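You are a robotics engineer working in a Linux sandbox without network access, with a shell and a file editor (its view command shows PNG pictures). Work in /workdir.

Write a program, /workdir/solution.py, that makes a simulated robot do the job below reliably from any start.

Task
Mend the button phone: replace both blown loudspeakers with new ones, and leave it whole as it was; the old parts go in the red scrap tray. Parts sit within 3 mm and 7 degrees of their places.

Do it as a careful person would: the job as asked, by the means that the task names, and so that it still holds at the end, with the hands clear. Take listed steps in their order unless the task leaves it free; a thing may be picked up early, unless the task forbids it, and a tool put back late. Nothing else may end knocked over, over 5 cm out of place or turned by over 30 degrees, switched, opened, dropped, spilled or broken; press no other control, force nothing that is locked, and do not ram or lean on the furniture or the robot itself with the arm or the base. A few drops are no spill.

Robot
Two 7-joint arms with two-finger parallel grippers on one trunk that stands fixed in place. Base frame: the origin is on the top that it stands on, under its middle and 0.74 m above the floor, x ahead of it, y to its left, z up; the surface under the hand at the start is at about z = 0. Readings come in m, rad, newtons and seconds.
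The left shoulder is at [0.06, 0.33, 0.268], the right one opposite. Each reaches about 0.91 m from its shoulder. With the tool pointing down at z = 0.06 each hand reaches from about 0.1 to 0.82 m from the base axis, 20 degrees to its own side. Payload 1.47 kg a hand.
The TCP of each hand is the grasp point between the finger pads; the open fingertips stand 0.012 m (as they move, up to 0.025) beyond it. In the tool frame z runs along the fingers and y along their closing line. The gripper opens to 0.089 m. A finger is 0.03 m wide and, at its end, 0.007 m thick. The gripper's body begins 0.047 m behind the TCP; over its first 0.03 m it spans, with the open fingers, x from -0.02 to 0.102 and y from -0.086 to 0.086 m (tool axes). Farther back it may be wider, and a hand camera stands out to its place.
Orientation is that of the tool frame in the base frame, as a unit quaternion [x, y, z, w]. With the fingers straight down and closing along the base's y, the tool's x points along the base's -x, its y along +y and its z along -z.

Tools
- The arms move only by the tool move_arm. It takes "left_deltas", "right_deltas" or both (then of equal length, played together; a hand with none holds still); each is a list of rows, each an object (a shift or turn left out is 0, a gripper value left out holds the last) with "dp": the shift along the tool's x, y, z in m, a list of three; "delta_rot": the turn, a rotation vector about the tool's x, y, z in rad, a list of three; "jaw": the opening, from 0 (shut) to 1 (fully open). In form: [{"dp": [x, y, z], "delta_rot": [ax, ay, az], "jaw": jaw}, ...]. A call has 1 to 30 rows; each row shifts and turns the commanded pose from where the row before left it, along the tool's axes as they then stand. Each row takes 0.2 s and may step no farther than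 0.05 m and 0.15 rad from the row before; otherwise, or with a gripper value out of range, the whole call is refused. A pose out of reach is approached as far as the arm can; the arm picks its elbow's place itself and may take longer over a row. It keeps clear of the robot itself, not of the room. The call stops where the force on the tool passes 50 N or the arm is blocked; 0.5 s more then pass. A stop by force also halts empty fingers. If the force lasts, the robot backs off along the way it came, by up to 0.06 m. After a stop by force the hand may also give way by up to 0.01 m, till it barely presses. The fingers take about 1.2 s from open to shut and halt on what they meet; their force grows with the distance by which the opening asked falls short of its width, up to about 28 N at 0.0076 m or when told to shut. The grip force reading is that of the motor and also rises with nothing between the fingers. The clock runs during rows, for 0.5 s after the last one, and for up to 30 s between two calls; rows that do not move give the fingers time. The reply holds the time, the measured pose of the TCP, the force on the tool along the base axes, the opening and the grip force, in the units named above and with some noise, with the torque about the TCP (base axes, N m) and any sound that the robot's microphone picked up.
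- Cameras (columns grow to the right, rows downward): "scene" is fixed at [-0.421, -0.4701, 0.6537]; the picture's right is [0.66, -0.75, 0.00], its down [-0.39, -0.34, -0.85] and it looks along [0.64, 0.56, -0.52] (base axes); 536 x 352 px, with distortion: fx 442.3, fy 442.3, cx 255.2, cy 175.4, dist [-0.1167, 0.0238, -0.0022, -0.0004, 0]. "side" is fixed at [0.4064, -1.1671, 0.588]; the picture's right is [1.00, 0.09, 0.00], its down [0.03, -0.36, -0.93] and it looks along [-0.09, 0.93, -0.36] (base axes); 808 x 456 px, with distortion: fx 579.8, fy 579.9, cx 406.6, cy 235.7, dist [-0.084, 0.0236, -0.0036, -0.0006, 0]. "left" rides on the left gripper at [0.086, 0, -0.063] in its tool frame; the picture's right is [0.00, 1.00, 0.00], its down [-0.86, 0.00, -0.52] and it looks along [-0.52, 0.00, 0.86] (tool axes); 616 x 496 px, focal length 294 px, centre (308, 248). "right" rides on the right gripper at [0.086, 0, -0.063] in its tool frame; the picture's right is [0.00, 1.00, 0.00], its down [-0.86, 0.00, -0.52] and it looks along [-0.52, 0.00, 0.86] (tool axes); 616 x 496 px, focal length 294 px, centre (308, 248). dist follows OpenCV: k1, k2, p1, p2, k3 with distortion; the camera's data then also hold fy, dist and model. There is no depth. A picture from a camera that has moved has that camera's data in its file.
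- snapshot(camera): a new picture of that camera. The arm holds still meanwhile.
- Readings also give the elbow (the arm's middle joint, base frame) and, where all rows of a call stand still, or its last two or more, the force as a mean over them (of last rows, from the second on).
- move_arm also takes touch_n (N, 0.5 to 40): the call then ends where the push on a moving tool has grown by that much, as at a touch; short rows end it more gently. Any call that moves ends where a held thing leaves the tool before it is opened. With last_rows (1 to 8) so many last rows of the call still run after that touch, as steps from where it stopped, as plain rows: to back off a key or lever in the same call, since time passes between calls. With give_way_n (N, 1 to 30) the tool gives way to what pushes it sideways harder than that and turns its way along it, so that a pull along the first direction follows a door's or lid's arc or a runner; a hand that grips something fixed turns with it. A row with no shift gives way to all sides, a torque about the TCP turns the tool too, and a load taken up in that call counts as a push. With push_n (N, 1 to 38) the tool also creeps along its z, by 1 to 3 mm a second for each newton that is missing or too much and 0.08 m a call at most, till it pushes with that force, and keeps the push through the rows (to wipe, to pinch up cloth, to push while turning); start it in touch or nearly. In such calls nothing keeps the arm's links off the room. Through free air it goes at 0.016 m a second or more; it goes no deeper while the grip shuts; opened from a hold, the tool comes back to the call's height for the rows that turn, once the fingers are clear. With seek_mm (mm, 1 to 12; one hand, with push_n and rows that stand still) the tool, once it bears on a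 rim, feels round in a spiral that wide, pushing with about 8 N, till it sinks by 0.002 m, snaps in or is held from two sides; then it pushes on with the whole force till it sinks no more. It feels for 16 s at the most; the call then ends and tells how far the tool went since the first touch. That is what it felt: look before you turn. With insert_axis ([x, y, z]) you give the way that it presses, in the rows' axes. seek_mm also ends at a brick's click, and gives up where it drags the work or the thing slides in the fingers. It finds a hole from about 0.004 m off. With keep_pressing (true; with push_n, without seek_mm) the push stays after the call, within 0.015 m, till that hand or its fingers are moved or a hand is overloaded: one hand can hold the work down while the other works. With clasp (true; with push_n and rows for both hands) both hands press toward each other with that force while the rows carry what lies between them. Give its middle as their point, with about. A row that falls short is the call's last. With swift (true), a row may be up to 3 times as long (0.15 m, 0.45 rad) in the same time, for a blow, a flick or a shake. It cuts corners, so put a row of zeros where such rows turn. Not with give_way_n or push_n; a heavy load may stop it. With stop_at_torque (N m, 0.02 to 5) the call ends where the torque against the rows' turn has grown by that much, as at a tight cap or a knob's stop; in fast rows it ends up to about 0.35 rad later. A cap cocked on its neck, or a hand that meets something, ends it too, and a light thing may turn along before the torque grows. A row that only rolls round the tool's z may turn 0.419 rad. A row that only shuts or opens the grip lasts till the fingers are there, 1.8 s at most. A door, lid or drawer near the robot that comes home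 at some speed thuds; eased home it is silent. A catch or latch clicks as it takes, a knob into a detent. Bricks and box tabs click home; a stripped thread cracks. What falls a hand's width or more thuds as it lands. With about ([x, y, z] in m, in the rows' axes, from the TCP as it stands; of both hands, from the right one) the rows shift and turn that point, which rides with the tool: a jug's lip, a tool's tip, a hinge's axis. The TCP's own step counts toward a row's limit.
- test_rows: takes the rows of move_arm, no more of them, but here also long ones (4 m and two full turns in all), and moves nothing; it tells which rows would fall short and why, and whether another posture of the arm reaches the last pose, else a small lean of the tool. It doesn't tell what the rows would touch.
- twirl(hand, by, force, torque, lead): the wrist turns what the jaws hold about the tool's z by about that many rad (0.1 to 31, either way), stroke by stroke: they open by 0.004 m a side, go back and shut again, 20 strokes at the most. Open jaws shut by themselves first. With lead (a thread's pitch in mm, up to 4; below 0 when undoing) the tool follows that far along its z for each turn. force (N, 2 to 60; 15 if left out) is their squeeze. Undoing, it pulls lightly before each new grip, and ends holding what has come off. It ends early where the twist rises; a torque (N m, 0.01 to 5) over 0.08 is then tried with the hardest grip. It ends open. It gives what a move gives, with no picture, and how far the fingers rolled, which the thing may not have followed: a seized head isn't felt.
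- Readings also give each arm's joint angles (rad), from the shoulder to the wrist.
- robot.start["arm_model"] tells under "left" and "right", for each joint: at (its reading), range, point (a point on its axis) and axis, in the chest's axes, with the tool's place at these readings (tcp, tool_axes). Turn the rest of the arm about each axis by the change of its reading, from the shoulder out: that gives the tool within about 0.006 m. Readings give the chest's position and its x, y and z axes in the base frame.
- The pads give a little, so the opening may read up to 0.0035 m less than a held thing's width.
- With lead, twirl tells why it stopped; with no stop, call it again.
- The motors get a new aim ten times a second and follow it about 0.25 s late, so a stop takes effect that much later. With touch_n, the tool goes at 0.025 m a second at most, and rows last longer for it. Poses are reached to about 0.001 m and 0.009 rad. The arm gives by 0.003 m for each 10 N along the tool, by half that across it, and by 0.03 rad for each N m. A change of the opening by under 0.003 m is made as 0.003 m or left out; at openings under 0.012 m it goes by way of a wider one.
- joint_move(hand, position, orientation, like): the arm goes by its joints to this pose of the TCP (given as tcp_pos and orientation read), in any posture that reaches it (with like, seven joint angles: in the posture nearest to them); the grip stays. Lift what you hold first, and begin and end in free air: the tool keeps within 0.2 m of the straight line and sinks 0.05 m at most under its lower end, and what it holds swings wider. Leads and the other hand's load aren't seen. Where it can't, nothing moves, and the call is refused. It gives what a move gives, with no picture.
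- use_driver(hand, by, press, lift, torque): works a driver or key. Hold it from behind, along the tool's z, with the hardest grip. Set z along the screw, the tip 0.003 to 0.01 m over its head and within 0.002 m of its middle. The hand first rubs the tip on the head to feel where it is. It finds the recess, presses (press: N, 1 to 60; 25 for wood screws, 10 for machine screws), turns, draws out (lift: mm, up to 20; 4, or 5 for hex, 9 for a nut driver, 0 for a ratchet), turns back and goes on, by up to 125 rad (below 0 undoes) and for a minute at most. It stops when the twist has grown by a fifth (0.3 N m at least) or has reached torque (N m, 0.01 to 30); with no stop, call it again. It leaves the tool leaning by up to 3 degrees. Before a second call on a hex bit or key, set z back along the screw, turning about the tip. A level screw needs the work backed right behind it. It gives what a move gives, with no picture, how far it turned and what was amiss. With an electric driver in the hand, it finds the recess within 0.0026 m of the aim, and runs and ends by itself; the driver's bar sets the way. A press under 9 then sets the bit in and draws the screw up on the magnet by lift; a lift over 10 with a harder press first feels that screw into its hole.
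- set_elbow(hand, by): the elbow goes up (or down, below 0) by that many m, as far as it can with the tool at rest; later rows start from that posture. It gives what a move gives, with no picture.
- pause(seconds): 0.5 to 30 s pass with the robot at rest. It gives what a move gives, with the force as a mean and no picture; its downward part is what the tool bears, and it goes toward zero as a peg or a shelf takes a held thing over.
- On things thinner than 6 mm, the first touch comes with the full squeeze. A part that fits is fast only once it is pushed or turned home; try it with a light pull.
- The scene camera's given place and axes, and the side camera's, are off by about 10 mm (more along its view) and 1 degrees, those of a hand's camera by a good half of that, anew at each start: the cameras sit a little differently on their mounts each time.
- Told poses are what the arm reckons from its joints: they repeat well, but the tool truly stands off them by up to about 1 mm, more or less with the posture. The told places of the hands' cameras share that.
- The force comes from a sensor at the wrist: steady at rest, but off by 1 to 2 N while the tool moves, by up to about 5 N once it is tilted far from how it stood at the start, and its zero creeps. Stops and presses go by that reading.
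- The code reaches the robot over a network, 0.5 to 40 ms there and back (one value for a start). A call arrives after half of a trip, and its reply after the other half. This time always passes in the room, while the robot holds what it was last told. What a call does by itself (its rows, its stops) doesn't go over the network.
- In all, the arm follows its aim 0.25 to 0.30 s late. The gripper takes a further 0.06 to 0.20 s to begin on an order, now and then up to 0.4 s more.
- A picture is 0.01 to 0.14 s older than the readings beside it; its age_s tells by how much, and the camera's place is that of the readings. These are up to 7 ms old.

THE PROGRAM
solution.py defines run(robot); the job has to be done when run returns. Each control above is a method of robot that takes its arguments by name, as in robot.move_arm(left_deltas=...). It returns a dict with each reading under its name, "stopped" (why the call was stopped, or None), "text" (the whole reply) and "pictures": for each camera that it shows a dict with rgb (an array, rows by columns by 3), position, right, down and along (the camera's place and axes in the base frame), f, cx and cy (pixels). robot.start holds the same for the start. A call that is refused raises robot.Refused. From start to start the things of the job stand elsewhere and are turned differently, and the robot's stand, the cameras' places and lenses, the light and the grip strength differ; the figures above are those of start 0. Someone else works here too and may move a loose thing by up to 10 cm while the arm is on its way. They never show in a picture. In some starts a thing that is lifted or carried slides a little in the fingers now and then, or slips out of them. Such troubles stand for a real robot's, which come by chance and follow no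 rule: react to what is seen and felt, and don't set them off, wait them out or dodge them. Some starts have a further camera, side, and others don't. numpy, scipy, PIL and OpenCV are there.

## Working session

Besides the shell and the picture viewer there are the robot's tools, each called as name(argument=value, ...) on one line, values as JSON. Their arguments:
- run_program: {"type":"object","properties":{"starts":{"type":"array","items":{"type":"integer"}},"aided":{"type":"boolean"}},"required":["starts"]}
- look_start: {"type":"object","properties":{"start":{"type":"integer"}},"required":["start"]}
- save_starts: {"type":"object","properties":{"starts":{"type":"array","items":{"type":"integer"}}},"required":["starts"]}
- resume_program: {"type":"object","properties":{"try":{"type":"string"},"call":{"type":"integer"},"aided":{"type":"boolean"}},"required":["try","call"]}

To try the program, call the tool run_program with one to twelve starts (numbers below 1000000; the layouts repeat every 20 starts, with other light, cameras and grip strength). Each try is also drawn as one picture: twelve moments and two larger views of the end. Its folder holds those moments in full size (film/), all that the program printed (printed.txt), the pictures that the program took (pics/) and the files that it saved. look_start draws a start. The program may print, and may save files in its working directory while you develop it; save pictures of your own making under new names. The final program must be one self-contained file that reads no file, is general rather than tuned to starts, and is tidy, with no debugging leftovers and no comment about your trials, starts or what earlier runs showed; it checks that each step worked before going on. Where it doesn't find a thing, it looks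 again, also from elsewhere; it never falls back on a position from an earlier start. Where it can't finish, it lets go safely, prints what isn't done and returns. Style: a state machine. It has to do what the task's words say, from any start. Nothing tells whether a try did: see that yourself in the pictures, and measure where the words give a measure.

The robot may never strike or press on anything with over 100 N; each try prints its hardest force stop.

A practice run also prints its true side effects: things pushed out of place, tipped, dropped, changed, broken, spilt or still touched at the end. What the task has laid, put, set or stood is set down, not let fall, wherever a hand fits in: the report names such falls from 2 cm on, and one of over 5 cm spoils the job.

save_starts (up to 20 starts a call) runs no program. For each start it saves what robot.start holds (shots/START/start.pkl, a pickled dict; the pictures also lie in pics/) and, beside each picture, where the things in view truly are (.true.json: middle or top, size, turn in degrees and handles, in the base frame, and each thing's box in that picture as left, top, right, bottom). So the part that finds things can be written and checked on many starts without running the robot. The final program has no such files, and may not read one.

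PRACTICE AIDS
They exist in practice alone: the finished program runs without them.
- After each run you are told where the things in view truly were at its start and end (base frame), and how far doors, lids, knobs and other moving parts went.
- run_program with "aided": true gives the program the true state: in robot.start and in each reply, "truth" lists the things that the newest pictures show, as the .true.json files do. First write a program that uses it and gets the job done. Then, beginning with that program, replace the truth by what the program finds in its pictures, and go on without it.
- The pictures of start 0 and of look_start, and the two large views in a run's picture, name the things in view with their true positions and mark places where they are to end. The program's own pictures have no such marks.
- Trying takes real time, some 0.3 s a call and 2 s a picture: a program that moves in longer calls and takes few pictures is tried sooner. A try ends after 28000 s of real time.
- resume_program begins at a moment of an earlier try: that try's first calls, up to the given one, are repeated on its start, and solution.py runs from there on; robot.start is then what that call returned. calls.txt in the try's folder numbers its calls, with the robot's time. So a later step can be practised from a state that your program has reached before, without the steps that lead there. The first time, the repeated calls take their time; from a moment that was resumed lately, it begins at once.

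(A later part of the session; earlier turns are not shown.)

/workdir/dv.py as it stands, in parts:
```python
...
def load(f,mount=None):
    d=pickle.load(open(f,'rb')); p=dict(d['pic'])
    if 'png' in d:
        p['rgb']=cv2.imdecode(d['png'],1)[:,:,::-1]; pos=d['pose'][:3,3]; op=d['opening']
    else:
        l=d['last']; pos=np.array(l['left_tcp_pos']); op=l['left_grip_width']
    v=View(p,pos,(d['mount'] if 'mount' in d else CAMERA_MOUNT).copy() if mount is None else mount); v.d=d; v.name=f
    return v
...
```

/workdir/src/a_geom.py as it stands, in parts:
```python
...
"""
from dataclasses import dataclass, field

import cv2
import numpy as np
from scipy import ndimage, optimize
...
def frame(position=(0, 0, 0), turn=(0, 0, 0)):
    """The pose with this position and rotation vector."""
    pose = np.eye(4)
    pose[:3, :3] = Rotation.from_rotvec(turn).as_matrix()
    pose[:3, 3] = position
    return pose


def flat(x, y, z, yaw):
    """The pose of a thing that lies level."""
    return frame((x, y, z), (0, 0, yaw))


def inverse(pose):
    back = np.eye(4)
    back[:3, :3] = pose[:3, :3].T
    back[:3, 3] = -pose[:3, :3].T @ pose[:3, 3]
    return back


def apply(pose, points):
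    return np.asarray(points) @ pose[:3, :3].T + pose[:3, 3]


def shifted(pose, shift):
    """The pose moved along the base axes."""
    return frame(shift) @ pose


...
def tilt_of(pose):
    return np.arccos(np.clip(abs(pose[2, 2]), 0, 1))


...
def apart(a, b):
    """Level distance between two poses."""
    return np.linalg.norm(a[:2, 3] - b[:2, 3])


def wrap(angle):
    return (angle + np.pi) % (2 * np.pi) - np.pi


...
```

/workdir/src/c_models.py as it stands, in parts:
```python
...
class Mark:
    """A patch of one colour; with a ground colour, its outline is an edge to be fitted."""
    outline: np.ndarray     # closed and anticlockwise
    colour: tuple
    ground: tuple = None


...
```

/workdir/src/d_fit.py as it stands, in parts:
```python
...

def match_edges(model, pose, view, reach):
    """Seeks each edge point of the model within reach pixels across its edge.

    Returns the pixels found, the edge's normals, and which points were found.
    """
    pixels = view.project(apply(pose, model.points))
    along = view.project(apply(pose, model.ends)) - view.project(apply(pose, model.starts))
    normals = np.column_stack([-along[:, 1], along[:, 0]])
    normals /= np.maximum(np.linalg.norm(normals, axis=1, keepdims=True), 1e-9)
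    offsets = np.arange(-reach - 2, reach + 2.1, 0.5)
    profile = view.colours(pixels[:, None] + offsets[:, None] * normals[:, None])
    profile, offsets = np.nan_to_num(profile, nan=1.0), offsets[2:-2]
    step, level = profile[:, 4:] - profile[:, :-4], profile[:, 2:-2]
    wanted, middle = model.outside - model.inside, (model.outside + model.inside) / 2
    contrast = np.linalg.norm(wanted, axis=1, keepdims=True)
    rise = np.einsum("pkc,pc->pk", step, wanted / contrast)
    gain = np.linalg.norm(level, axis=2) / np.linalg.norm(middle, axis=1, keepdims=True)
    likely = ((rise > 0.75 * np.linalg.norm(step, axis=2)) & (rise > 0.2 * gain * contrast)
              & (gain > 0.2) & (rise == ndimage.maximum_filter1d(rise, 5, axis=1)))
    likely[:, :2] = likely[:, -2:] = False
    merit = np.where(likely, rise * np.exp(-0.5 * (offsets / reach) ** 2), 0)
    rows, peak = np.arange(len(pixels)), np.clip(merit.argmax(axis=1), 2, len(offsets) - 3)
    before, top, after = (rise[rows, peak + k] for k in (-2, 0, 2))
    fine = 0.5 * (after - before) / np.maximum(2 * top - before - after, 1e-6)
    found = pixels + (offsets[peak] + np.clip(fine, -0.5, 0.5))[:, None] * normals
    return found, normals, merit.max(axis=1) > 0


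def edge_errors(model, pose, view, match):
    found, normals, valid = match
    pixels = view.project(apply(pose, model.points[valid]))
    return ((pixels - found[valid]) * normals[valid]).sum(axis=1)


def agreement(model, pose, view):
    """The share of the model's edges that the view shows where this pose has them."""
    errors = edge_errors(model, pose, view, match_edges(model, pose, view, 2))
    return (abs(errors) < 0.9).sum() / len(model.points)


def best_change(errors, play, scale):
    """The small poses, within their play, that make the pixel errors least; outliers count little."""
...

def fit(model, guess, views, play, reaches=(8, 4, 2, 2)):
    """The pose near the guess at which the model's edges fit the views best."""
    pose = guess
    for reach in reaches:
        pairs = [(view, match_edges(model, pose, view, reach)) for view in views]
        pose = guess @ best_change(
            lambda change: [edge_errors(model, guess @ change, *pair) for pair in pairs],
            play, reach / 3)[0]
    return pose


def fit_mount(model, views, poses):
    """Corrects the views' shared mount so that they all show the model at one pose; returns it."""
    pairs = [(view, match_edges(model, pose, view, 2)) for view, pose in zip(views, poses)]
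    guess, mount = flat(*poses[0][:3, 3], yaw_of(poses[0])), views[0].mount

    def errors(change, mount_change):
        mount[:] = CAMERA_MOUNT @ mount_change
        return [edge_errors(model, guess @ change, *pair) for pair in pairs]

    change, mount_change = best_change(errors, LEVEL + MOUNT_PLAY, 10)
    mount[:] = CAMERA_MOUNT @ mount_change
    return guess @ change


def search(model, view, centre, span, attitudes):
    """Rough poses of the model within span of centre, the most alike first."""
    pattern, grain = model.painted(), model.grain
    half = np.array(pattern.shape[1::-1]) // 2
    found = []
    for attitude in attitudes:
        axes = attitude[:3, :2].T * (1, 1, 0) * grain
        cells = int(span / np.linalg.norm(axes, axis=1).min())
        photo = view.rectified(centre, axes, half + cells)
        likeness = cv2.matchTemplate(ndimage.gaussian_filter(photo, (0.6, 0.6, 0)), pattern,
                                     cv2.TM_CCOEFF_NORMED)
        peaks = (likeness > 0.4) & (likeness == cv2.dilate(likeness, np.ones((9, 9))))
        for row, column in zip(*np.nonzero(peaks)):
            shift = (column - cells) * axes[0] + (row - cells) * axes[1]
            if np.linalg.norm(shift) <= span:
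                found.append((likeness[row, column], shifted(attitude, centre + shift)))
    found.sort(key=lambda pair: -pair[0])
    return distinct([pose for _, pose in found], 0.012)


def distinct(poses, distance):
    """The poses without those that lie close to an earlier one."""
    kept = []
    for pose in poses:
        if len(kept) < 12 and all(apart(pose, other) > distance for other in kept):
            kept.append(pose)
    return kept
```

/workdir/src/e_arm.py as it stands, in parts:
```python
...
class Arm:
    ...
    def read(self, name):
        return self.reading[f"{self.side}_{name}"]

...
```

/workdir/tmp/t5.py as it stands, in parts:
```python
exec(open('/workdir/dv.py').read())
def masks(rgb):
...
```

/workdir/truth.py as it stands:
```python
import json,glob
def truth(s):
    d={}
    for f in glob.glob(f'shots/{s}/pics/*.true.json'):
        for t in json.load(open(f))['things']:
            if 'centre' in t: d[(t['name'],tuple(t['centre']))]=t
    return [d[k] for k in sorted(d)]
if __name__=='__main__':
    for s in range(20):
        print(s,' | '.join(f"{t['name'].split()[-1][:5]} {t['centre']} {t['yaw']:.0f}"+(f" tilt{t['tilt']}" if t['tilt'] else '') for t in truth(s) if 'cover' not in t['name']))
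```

View /workdir/tmp/o.png

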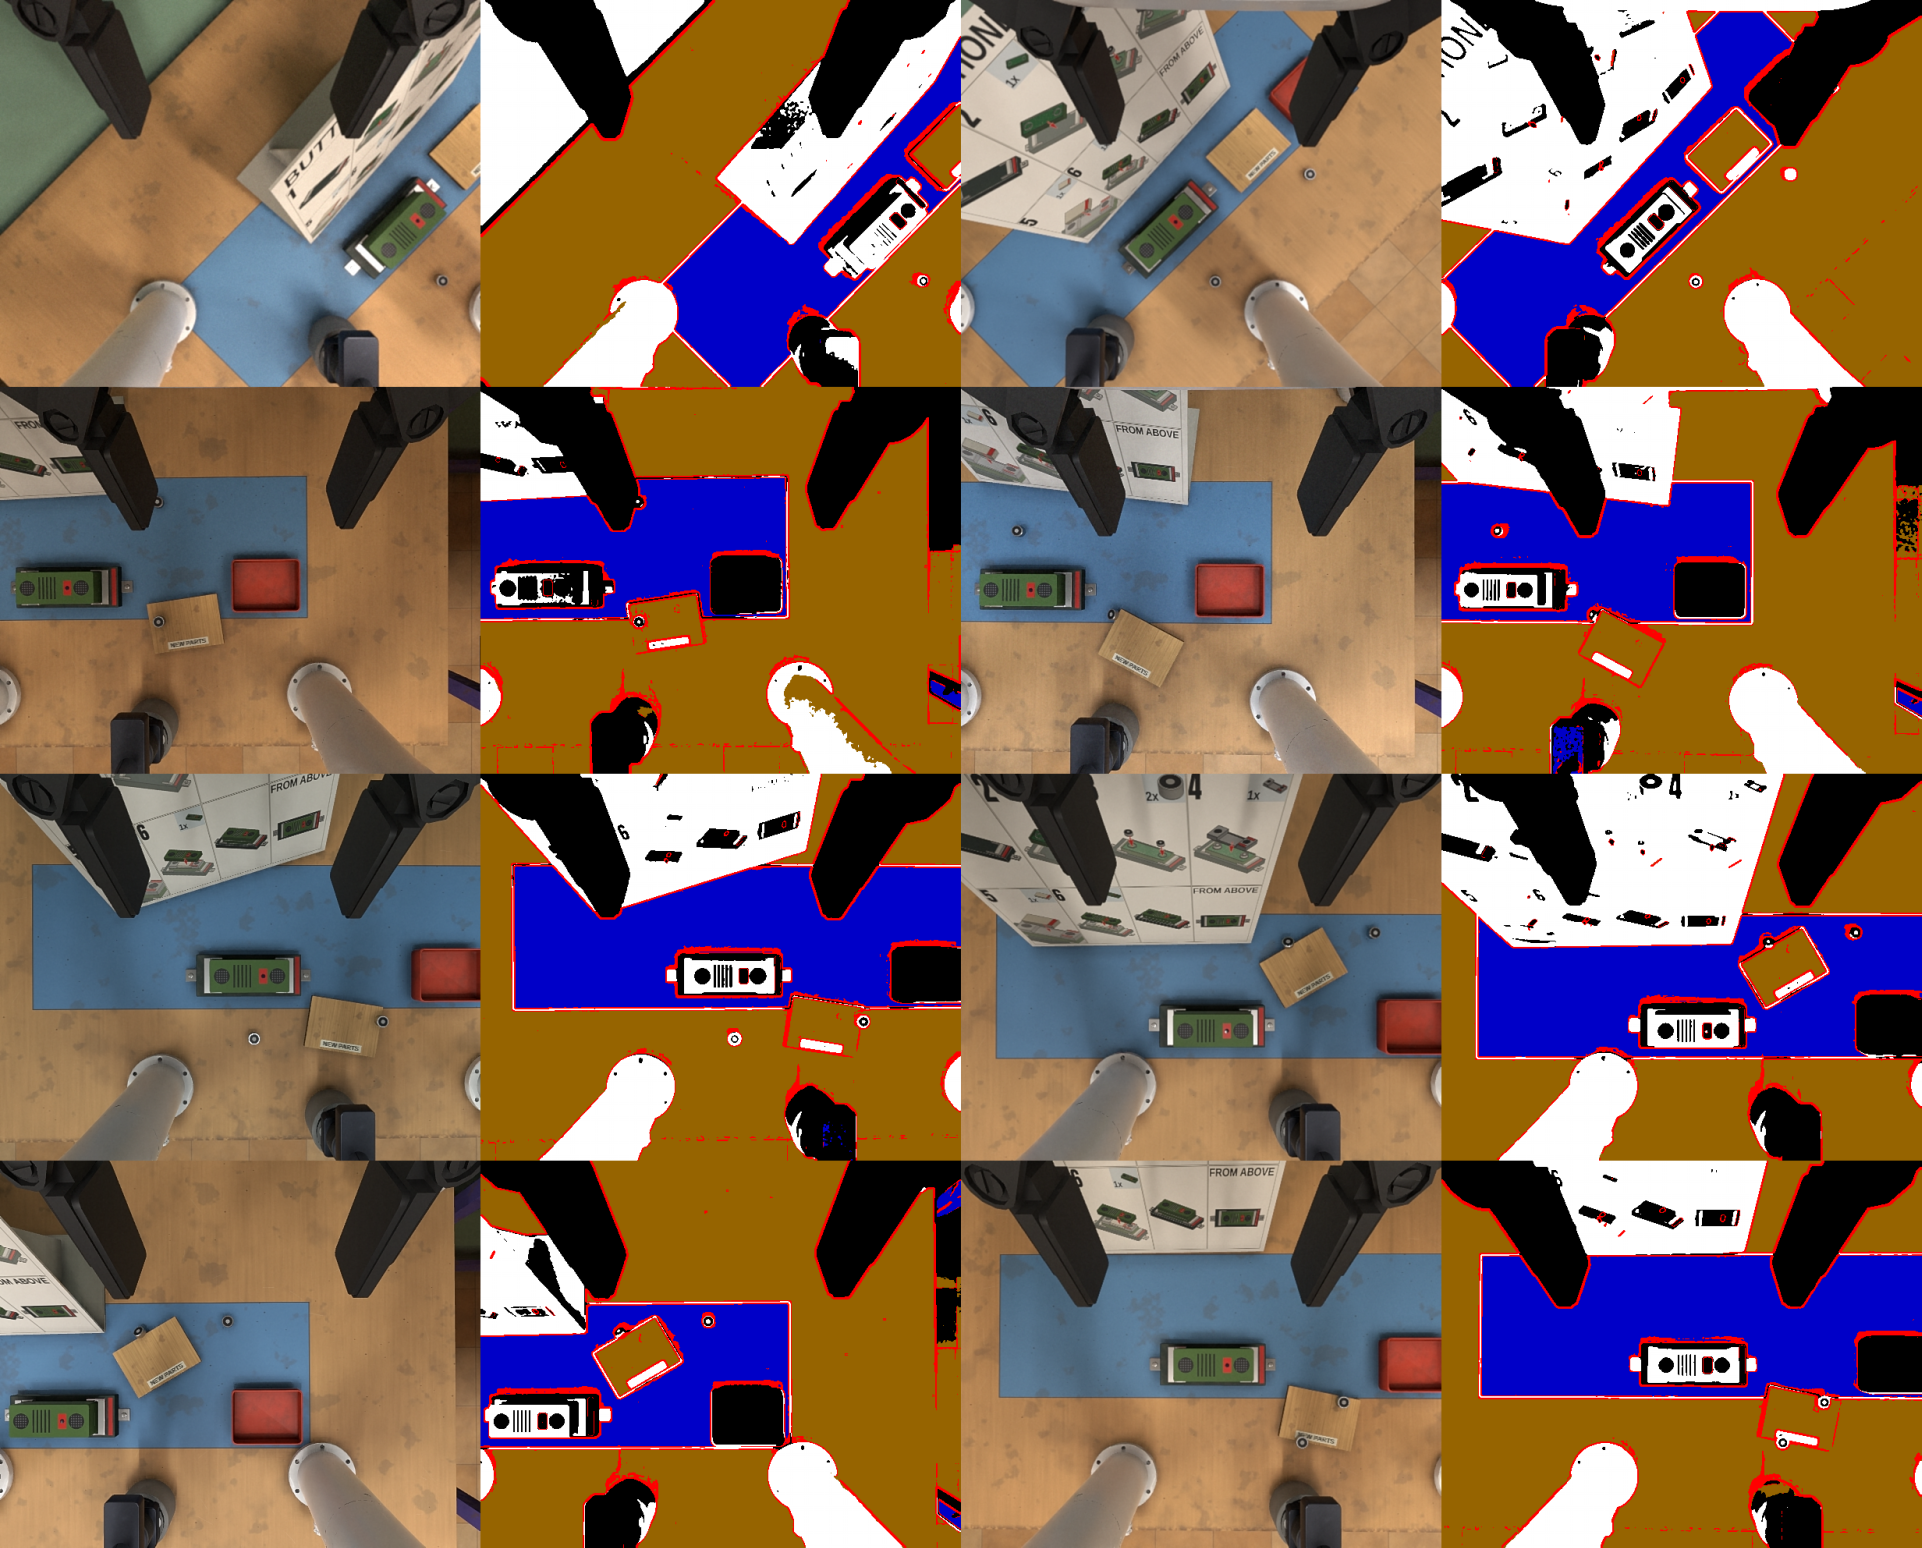

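```bash
cd /workdir; cat > src/b_view.py <<'E'
# ---------------------------------------------------------------- pictures

CAMERA_PITCH = 0.5439
CAMERA_MOUNT = frame((0.086, 0, -0.063), (0, -CAMERA_PITCH, 0)) @ frame(turn=(0, 0, np.pi / 2))


def is_bench(r, g, b):
    mat = (b > 1.2 * r) & (b > g) & (b > 50)
    wood = (r > 1.5 * b) & (r > 1.1 * g) & (r < 1.6 * g) & (r > 60)
    return mat | wood


def is_pale(r, g, b):
    return ~is_bench(r, g, b) & (np.minimum(r, b) > 0.65 * np.maximum(r, g)) & (g > 80)


def is_red(r, g, b):
    return (r > 1.9 * g) & (g < 1.6 * b) & (r > 60)


def is_brown(r, g, b):
    return (r > 1.25 * g) & (g > 1.1 * b) & (r < 2.6 * g) & (r < 125) & (g < 75)


def channels(photo):
    return ndimage.gaussian_filter(photo, (0.8, 0.8, 0)).transpose(2, 0, 1) + 1


class View:
    """A picture of a hand camera, with the pose of the tool that carries it."""

    def __init__(self, picture, tcp, mount):
        self.rgb = np.asarray(picture["rgb"], np.float32)
        self.optics = np.array([[picture["f"], 0, picture["cx"] - 0.5],
                                [0, picture["f"], picture["cy"] - 0.5], [0, 0, 1]])
        axes = np.column_stack([picture[name] for name in ("right", "down", "along")])
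        self.tool = frame(tcp, Rotation.from_matrix(axes @ CAMERA_MOUNT[:3, :3].T).as_rotvec())
        self.mount = mount

    @property
    def camera(self):
        return self.tool @ self.mount

    def project(self, points):
        rays = apply(inverse(self.camera), points) @ self.optics.T
        return rays[..., :2] / np.maximum(rays[..., 2:], 1e-3)

    def colours(self, pixels):
        """The colours at a two-dimensional array of pixels; black beyond the picture."""
        return cv2.remap(self.rgb, pixels.astype(np.float32), None, cv2.INTER_LINEAR)

    def rectified(self, centre, axes, half):
        """A plane as a picture, half steps to either side of its centre along its two axes."""
        back = inverse(self.camera)
        plane = np.column_stack([back[:3, :3] @ axes.T, apply(back, centre - half @ axes)])
        return cv2.warpPerspective(self.rgb, self.optics @ plane, tuple(2 * half + 1),
                                   flags=cv2.INTER_LINEAR | cv2.WARP_INVERSE_MAP)

    @cached_property
    def bench(self):
        return is_bench(*channels(self.rgb))

    @cached_property
    def pale(self):
        return is_pale(*channels(self.rgb))

    @cached_property
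    def bare(self):
        """Where the bench shows no edge."""
        edges = ndimage.morphological_gradient(np.log(channels(self.rgb)), (1, 3, 3)).max(axis=0)
        return ndimage.binary_erosion(self.bench & (edges < 0.16))

    def shows(self, mask, points):
        """The mask's values at these points in space; False beyond the picture."""
        pixels = np.moveaxis(self.project(points)[..., ::-1], -1, 0)
        return ndimage.map_coordinates(mask, pixels, order=0)
E
cat > src/c_fit.py <<'E'
# ---------------------------------------------------------------- fitting edges

PIXEL_NOISE = 0.4
# How far a pose may be off its guess: along, then about its own axes.
LEVEL = (0.01, 0.01, 0.01, 0.001, 0.001, 0.2)
LOOSE = (0.01, 0.01, 0.01, 0.3, 0.3, 0.2)
GRIPPED = (0.004, 0.001, 0.002, 0.005, 0.1, 0.01)
MOUNT_PLAY = (0.006, 0.006, 0.006, 0.01, 0.01, 0.01)


E
python - <<'E'
s=open('/workdir/src/d_fit.py').read()
a=s.index('def match_edges'); b=s.index('def search')
t=s[a:b].replace("profile, offsets = np.nan_to_num(profile, nan=1.0), offsets[2:-2]\n    step, level = profile[:, 4:] - profile[:, :-4], profile[:, 2:-2]","step, level, offsets = profile[:, 4:] - profile[:, :-4], profile[:, 2:-2], offsets[2:-2]")
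open('/workdir/src/c_fit.py','a').write(t.rstrip()+'\n')
E
rm src/d_fit.py src/c_models.py; cat > src/d_models.py <<'E'
# ---------------------------------------------------------------- what the things look like

GREEN, GREY, RED, BLACK = (82, 105, 55), (160, 155, 148), (190, 55, 45), (50, 48, 44)
CREAM, PRINT, DIM = (215, 200, 175), (175, 162, 140), (90, 100, 105)
EDGE_STEP = 0.001


@dataclass
class Mark:
    """A patch of one colour; with a ground colour, its outline is an edge to be fitted."""
    outline: np.ndarray     # closed and anticlockwise
    colour: tuple
    ground: tuple = None


def disc(x, radius, colour, ground=None, z=0.0):
    angle = np.linspace(0, 2 * np.pi, int(2 * np.pi * radius / EDGE_STEP))
    outline = np.column_stack([x + radius * np.cos(angle), radius * np.sin(angle), z + 0 * angle])
    return Mark(outline, colour, ground)


def box(x, y, length, width, colour, ground=None, z=0.0):
    corners = [np.array([x + i * length / 2, y + j * width / 2, z])
               for i, j in ((1, 1), (-1, 1), (-1, -1), (1, -1), (1, 1))]
    sides = [np.linspace(a, b, int(np.linalg.norm(b - a) / EDGE_STEP), endpoint=False)
             for a, b in zip(corners, corners[1:])]
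    return Mark(np.vstack(sides + corners[:1]), colour, ground)


def yaws(step, end=360):
    return [flat(0, 0, 0, yaw) for yaw in np.radians(np.arange(0, end, step))]


class Model:
    """A kind of thing, and how to find it in a view."""
    least_likeness = 0.4

    def __init__(self, size, grain, attitudes):
        self.length, self.width, self.height = size
        self.round = self.length == self.width
        self.grain, self.attitudes = grain, attitudes

    def search(self, view, centre, span, attitudes):
        """Rough poses within span of centre, the most alike first."""
        margin = (np.array([self.length, self.width]) / 2 / self.grain).astype(int) + 8
        found = []
        for attitude in attitudes:
            axes = attitude[:3, :2].T * (1, 1, 0) * self.grain
            half = margin + int(span / np.linalg.norm(axes, axis=1).min())
            likeness = self.likeness(view.rectified(centre, axes, half))
            peaks = likeness >= np.maximum(cv2.dilate(likeness, np.ones((9, 9))),
                                           self.least_likeness)
            for cell in np.argwhere(peaks):
                shift = (cell - np.array(likeness.shape) // 2)[::-1] @ axes
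                if np.linalg.norm(shift) <= span:
                    found.append((likeness[tuple(cell)], shifted(attitude, centre + shift)))
        return found

    def find(self, view, near, span, heights=None, attitudes=None):
        """The poses at which the view shows such a thing within span of near, the surest first."""
        found = [pair for z in heights or [near[2, 3]]
                 for pair in self.search(view, np.append(near[:2, 3], z), span,
                                         attitudes or self.attitudes)]
        rough = distinct([pose for _, pose in sorted(found, key=lambda pair: -pair[0])], 0.008)
        return distinct(self.confirm(view, list(islice(rough, 25))), self.width / 2)


class Marked(Model):
    """A thing that is known by the marks on its top, given in the order of painting."""

    def __init__(self, size, grain, attitudes, sureness, marks):
        super().__init__(size, grain, attitudes)
        self.sureness = sureness
        edged = [mark for mark in marks if mark.ground]
        self.starts = np.vstack([mark.outline[:-1] for mark in edged])
        self.ends = np.vstack([mark.outline[1:] for mark in edged])
        self.points = (self.starts + self.ends) / 2
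        counts = [len(mark.outline) - 1 for mark in edged]
        self.inside = np.repeat([mark.colour for mark in edged], counts, axis=0)
        self.outside = np.repeat([mark.ground for mark in edged], counts, axis=0)

        half = (marks[0].outline[:, :2].max(axis=0) / grain).astype(int)
        canvas = np.full((*(8 * half[::-1] + 4), 3), marks[0].colour, np.float32)
        for mark in marks:
            corners = 4 * (mark.outline[:, :2] / grain + half) + 1.5
            cv2.fillPoly(canvas, [np.round(16 * corners).astype(np.int32)], mark.colour, shift=4)
        canvas = cv2.resize(canvas, tuple(2 * half + 1), interpolation=cv2.INTER_AREA)
        self.pattern = cv2.GaussianBlur(canvas, (0, 0), 0.8)

    def likeness(self, photo):
        return cv2.matchTemplate(cv2.GaussianBlur(photo, (0, 0), 0.6), self.pattern,
                                 cv2.TM_CCOEFF_NORMED)

    def confirm(self, view, guesses, play=LOOSE):
        """The fitted poses of those guesses that the view bears out, the surest first."""
        reaches = (3, 2, 2) if self.round else (8, 4, 2, 2)
        fits = [fit(self, guess, view, play, reaches) for guess in guesses]
        rated = [(agreement(self, pose, view), pose) for pose in fits]
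        rated.sort(key=lambda pair: 0.1 * tilt_of(pair[1]) - pair[0])
        return [pose for share, pose in rated if share >= self.sureness]


class Plain(Model):
    """A thing that is known by its colour and size."""
    least_likeness = 0.45

    def __init__(self, size, grain, attitudes, has_colour):
        super().__init__(size, grain, attitudes)
        self.has_colour = has_colour

    def likeness(self, photo):
        """How much more of the colour there is inside the outline than around it."""
        own = self.has_colour(*channels(photo)).astype(np.float32)
        seen = np.maximum(own, photo.max(axis=2) > 45)
        inner = (np.array([self.length, self.width]) / 2 / self.grain).astype(int) * 2 + 1
        own_in, seen_in, own_all, seen_all = (
            cv2.boxFilter(mask, -1, tuple(size), normalize=False)
            for size in (inner, inner + 10) for mask in (own, seen))
        inside = own_in / np.maximum(seen_in, 0.5 * inner.prod())
        return inside - (own_all - own_in + 1) / (seen_all - seen_in + 1)

    def confirm(self, view, guesses):
        return guesses


SEAT = 0.049    # of a loudspeaker, from the middle of the phone
LEANING = [yaw @ frame(turn=(tilt, 0, 0)) for tilt in (0.65, 1.0) for yaw in yaws(30, 180)]

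BACK_COVER = Marked((0.142, 0.058, 0.015), 0.002, yaws(6), 0.7, [
    box(0, 0, 0.138, 0.054, GREEN),
    *(disc(x, 0.01385, BLACK, GREEN, z=0.00015) for x in (-SEAT, SEAT)),
    *(box(x, 0, 0.0029, 0.0399, BLACK, GREEN) for x in np.linspace(-0.027, 0.001, 5)),
    box(0.024, 0, 0.01435, 0.0264, RED, GREEN, z=0.0002),
    disc(0.024, 0.0037, BLACK, RED, z=0.0003)])
INNER_COVER = Marked((0.134, 0.051, 0.0135), 0.002, yaws(6), 0.7, [
    box(0, 0, 0.130, 0.048, GREY),
    *(disc(x, 0.0108, BLACK, GREY) for x in (-SEAT, SEAT)),
    *(box(SEAT, y, 0.0258, 0.0078, RED, GREY) for y in (-0.019, 0.019))])
BATTERY = Marked((0.065, 0.043, 0.011), 0.002, yaws(10), 0.65, [
    box(0, 0, 0.07, 0.048, DIM),
    box(0, 0, 0.0644, 0.043, CREAM, DIM),
    box(-0.005, 0.005, 0.042, 0.014, PRINT),
    box(0.0267, 0, 0.0086, 0.0407, RED, CREAM, z=0.00015)])
NEW_SPEAKER = Marked((0.022, 0.022, 0.010), 0.0013, [np.eye(4), *LEANING], 0.85, [
    disc(0, 0.011, GREY), disc(0, 0.0093, BLACK, GREY), disc(0, 0.00405, GREY, BLACK)])
BLOWN_SPEAKER = Plain((0.022, 0.022, 0.010), 0.0015, [np.eye(4)], is_brown)
TRAY = Plain((0.13, 0.10, 0.025), 0.003, yaws(7.5, 180), is_red)
E
python - <<'E'
s=open('/workdir/src/c_fit.py').read()
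a=s.index('def fit('); b=s.index('def fit_mount')
s=s[:a]+'''def fit(model, guess, view, play, reaches):
    """The pose near the guess at which the model's edges fit the view best."""
    pose = guess
    for reach in reaches:
        match = match_edges(model, pose, view, reach)
        pose = guess @ best_change(lambda change: [edge_errors(model, guess @ change, view, match)],
                                   play, reach / 3)[0]
    return pose


'''+s[b:]
open('/workdir/src/c_fit.py','w').write(s)
s=open('/workdir/src/a_geom.py').read()
s=s.replace("from dataclasses import dataclass, field\n","from dataclasses import dataclass, field\nfrom functools import cached_property\nfrom itertools import islice\n")
s=s.replace('''def wrap(angle):''','''def distinct(poses, distance):
    """Yields the poses, but not those that lie close to an earlier one."""
    kept = []
    for pose in poses:
        if all(apart(pose, other) > distance for other in kept):
            kept.append(pose)
            yield pose


def wrap(angle):''')
open('/workdir/src/a_geom.py','w').write(s)
E
sed -i 's/return distinct(self.confirm(view, list(islice(rough, 25))), self.width \/ 2)/return list(distinct(self.confirm(view, list(islice(rough, 25))), self.width \/ 2))/' src/d_models.py
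cat > tmp/t6.py <<'E'
exec(open('/workdir/dv.py').read())
from truth import truth
import time
np.set_printoptions(suppress=True,linewidth=200,precision=1)
def on_bench(v,p):
    return v.shows(v.bench,apply(flat(*p[:3,3],0),disc(0,.024,None).outline)).mean()
for s in range(20):
    V=[load(f) for f in sorted(glob.glob(f'/workdir/runs/01[34]_start{s}/v00?.pkl'))]; T=truth(s)
    out=[]
    for name,m,z in(('back',BACK_COVER,.046),('scrap',TRAY,.0125),('new',NEW_SPEAKER,.012),('blown',BLOWN_SPEAKER,.005)):
        t0=time.time(); o=[]
        for v in V:
            for p in m.find(v,v.camera,.45,[z]):
                d=min([np.linalg.norm(p[:2,3]-t['centre'][:2]) for t in T if name in t['name']]+[9])
                b=on_bench(v,p)
                if d<.03: o.append(f'{d*1e3:.0f}'+(f'(b{b:.1f} z{p[2,3]*1e3:.0f} t{np.degrees(tilt_of(p)):.0f})' if name=='new' else ''))
                elif b>.25 or name in('back','scrap'): o.append(f'FALSE{np.round(p[:3,3]*1e3)}b{b:.1f}')
        out.append(f'{name} {" ".join(o)} [{time.time()-t0:.0f}s]')
    print(s,' | '.join(out))
E
PYTHONPATH=/workdir python tmp/t6.py
```

```text
Traceback (most recent call last):
  File "/workdir/tmp/t6.py", line 1, in <module>
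    exec(open('/workdir/dv.py').read())
    ~~~~^^^^^^^^^^^^^^^^^^^^^^^^^^^^^^^
  File "<string>", line 4, in <module>
  File "vision", line 15, in <module>
    b=on_bench(v,p)
    
ModuleNotFoundError: No module named 'cv2'
```

```bash
cd /workdir; sed -i '2i sys.path.insert(0,"/workdir")' dv.py; head -4 dv.py; sed -i '2d' dv.py; sed -i '3i sys.path.insert(0,"/workdir")' dv.py; python tmp/t6.py
```

```text
# development helpers for vision
sys.path.insert(0,"/workdir")
import pickle,glob,sys,os
_src=''.join(open(f).read()+'\n' for f in sorted(glob.glob('/workdir/src/[a-d]_*.py')))
0 back 6 6 [5s] | scrap 11 6 [1s] | new 10(b1.0 z8 t3) 10(b1.0 z9 t5) 10(b1.0 z8 t3) [6s] | blown FALSE[ 56. -30.   5.]b0.8 FALSE[ 317. -600.    5.]b0.9 [0s]
1 back 3 11 [5s] | scrap 7 11 [1s] | new 5(b1.0 z7 t1) 8(b1.0 z8 t4) 11(b1.0 z9 t1) 11(b0.9 z9 t6) [6s] | blown FALSE[ 340. -599.    5.]b0.7 FALSE[ 59. -19.   5.]b1.0 [0s]
2 back 11 8 [5s] | scrap 19 11 [1s] | new 11(b0.8 z8 t19) 12(b1.0 z7 t34) 2(b1.0 z10 t3) 3(b0.8 z10 t7) [5s] | blown FALSE[52. 26.  5.]b0.7 FALSE[51.  0.  5.]b0.9 FALSE[ 49. -25.   5.]b0.8 FALSE[ 4. 62.  5.]b0.5 [0s]
3 back 2 1 [5s] | scrap 28 [1s] | new 1(b1.0 z10 t4) 1(b1.0 z8 t43) 5(b1.0 z8 t6) [6s] | blown  [0s]
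4 back 2 4 [5s] | scrap 6 9 [1s] | new 7(b1.0 z8 t52) 6(b1.0 z8 t44) [5s] | blown FALSE[114. 378.   5.]b0.7 FALSE[500. 507.   5.]b0.5 FALSE[  8. -64.   5.]b0.5 FALSE[ 640. -315.    5.]b1.0 FALSE[660.  49.   5.]b0.4 FALSE[54. 16.  5.]b0.6 FALSE[217. -32.   5.]b1.0 FALSE[ 313. -174.    5.]b0.4 FALSE[ 298. -597.    5.]b1.0 FALSE[ 670. -297.    5.]b0.5 FALSE[252.  60.   5.]b0.5 FALSE[306.  63.   5.]b0.5 [0s]
5 back 2 10 [5s] | scrap 3 9 [1s] | new 11(b1.0 z9 t2) 4(b1.0 z8 t45) 12(b1.0 z8 t21) [6s] | blown FALSE[ 51. -20.   5.]b0.7 FALSE[ 477. -584.    5.]b0.4 FALSE[ 318. -623.    5.]b0.8 FALSE[44. -3.  5.]b1.0 FALSE[ 324. -585.    5.]b0.7 [0s]
6 back 2 11 [5s] | scrap 12 10 [1s] | new 3(b1.0 z8 t5) 4(b1.0 z8 t34) 17(b1.0 z9 t5) 7(b1.0 z8 t30) [6s] | blown FALSE[59. 21.  5.]b0.7 FALSE[ 334. -607.    5.]b0.9 [0s]
7 back 1 4 [4s] | scrap 7 6 [0s] | new 1(b0.9 z8 t29) 1(b1.0 z8 t4) [5s] | blown FALSE[ 22. -43.   5.]b0.3 FALSE[438.  19.   5.]b0.4 FALSE[ 291. -591.    5.]b1.0 FALSE[308.  72.   5.]b0.6 [0s]
8 back 7 8 [5s] | scrap 9 9 [1s] | new 7(b1.0 z8 t5) 11(b1.0 z8 t4) 7(b0.9 z9 t69) [5s] | blown FALSE[32. 33.  5.]b0.7 FALSE[ 311. -577.    5.]b0.9 FALSE[ 317. -616.    5.]b0.7 FALSE[59. 14.  5.]b0.7 FALSE[59. -3.  5.]b0.7 FALSE[ 44. -28.   5.]b0.6 [0s]
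9 back 4 13 [5s] | scrap 15 9 [1s] | new 3(b1.0 z8 t3) 4(b1.0 z8 t8) 15(b1.0 z8 t37) 15(b1.0 z10 t4) [5s] | blown FALSE[59. 19.  5.]b0.7 FALSE[ 61. -12.   5.]b0.7 FALSE[ 483. -580.    5.]b0.4 FALSE[ 45. -14.   5.]b0.6 [0s]
10 back 8 8 [5s] | scrap 8 12 [1s] | new 6(b0.9 z8 t5) 5(b1.0 z8 t41) 11(b1.0 z9 t3) 10(b1.0 z10 t3) [6s] | blown FALSE[ 22. -44.   5.]b0.4 FALSE[ 16. -62.   5.]b0.5 FALSE[ 620. -310.    5.]b1.0 FALSE[ 191. -390.    5.]b1.0 FALSE[ 318. -175.    5.]b0.3 FALSE[ 602. -136.    5.]b0.5 FALSE[ 147. -334.    5.]b0.7 FALSE[27. 45.  5.]b0.3 FALSE[ 57. -42.   5.]b0.6 FALSE[ 254. -486.    5.]b1.0 FALSE[314.  74.   5.]b0.5 FALSE[57. 27.  5.]b0.5 FALSE[ 129. -375.    5.]b0.7 FALSE[ 651. -219.    5.]b0.7 FALSE[258.  72.   5.]b0.5 FALSE[ 140. -309.    5.]b0.6 [0s]
11 back 6 6 [5s] | scrap 6 9 [1s] | new 9(b1.0 z8 t1) 9(b1.0 z8 t6) 15(b1.0 z9 t2) 12(b1.0 z8 t3) [6s] | blown FALSE[ 56. -21.   5.]b0.7 FALSE[57. 11.  5.]b0.7 FALSE[ 315. -170.    5.]b0.4 FALSE[ 626. -318.    5.]b1.0 FALSE[ 315. -276.    5.]b0.3 FALSE[311.  81.   5.]b0.5 FALSE[ 662. -314.    5.]b0.5 FALSE[ 42. -38.   5.]b0.7 [0s]
12 back 4 7 [4s] | scrap 3 7 [0s] | new 2(b1.0 z8 t2) 6(b1.0 z8 t47) 11(b1.0 z8 t4) 8(b1.0 z8 t6) [4s] | blown FALSE[642. 334.   5.]b1.0 FALSE[194. -36.   5.]b1.0 FALSE[114. 294.   5.]b0.6 FALSE[44. 27.  5.]b0.6 FALSE[ 12. -59.   5.]b0.5 FALSE[ 31. -34.   5.]b0.6 FALSE[ 479. -583.    5.]b0.4 [0s]
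13 back 3 4 [4s] | scrap 17 2 [0s] | new 11(b1.0 z9 t4) 6(b1.0 z8 t8) 2(b1.0 z7 t4) 3(b1.0 z8 t46) [5s] | blown FALSE[59. 16.  5.]b0.6 [0s]
14 back 15 4 [5s] | scrap 21 1 [1s] | new 23(b1.0 z10 t3) 24(b0.6 z9 t22) 6(b1.0 z8 t26) 4(b1.0 z9 t38) [5s] | blown FALSE[58. -6.  5.]b0.7 FALSE[  7. -83.   5.]b0.4 FALSE[ 49. -22.   5.]b0.7 FALSE[ 319. -596.    5.]b1.0 [0s]
15 back 5 6 [5s] | scrap 0 8 [1s] | new 15(b0.8 z8 t2) 15(b1.0 z8 t4) 7(b1.0 z7 t34) [4s] | blown FALSE[47.  9.  5.]b1.0 FALSE[ 44. -21.   5.]b0.9 FALSE[  8. -55.   5.]b0.4 FALSE[ 635. -318.    5.]b0.7 FALSE[53. 14.  5.]b0.6 FALSE[ 619. -433.    5.]b0.5 FALSE[253.  59.   5.]b0.5 FALSE[310.  60.   5.]b0.5 FALSE[ 601. -418.    5.]b0.5 FALSE[ 311. -178.    5.]b0.4 [0s]
16 back 4 5 [5s] | scrap 6 8 [1s] | new 5(b1.0 z9 t2) 8(b1.0 z7 t29) FALSE[420. 573.  23.]b0.3 2(b1.0 z8 t5) 4(b1.0 z8 t32) [6s] | blown FALSE[64. 12.  5.]b0.7 FALSE[63. -9.  5.]b0.7 FALSE[535. 176.   5.]b0.3 FALSE[ 290. -607.    5.]b0.9 [0s]
17 back 4 6 [5s] | scrap 9 5 [1s] | new 4(b1.0 z8 t5) 4(b1.0 z7 t7) 11(b1.0 z9 t7) 11(b1.0 z9 t65) [5s] | blown FALSE[51. 16.  5.]b0.7 FALSE[ 47. -23.   5.]b0.7 FALSE[ 317. -598.    5.]b1.0 FALSE[ 57. -31.   5.]b0.7 [0s]
18 back 7 7 [4s] | scrap 11 6 [1s] | new 17(b0.8 z8 t1) 11(b1.0 z9 t3) 8(b0.8 z8 t35) [5s] | blown FALSE[44. 15.  5.]b0.7 FALSE[ 299. -594.    5.]b0.9 FALSE[425.  49.   5.]b0.4 FALSE[669. -51.   5.]b0.5 FALSE[623. -18.   5.]b0.7 FALSE[ 422. -360.    5.]b0.6 [0s]
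19 back 3 3 [4s] | scrap 7 3 [0s] | new 5(b1.0 z9 t2) 3(b1.0 z7 t5) 4(b1.0 z8 t1) 4(b1.0 z8 t54) [4s] | blown FALSE[38. 28.  5.]b0.5 FALSE[ 8. 40.  5.]b0.3 [0s]
```

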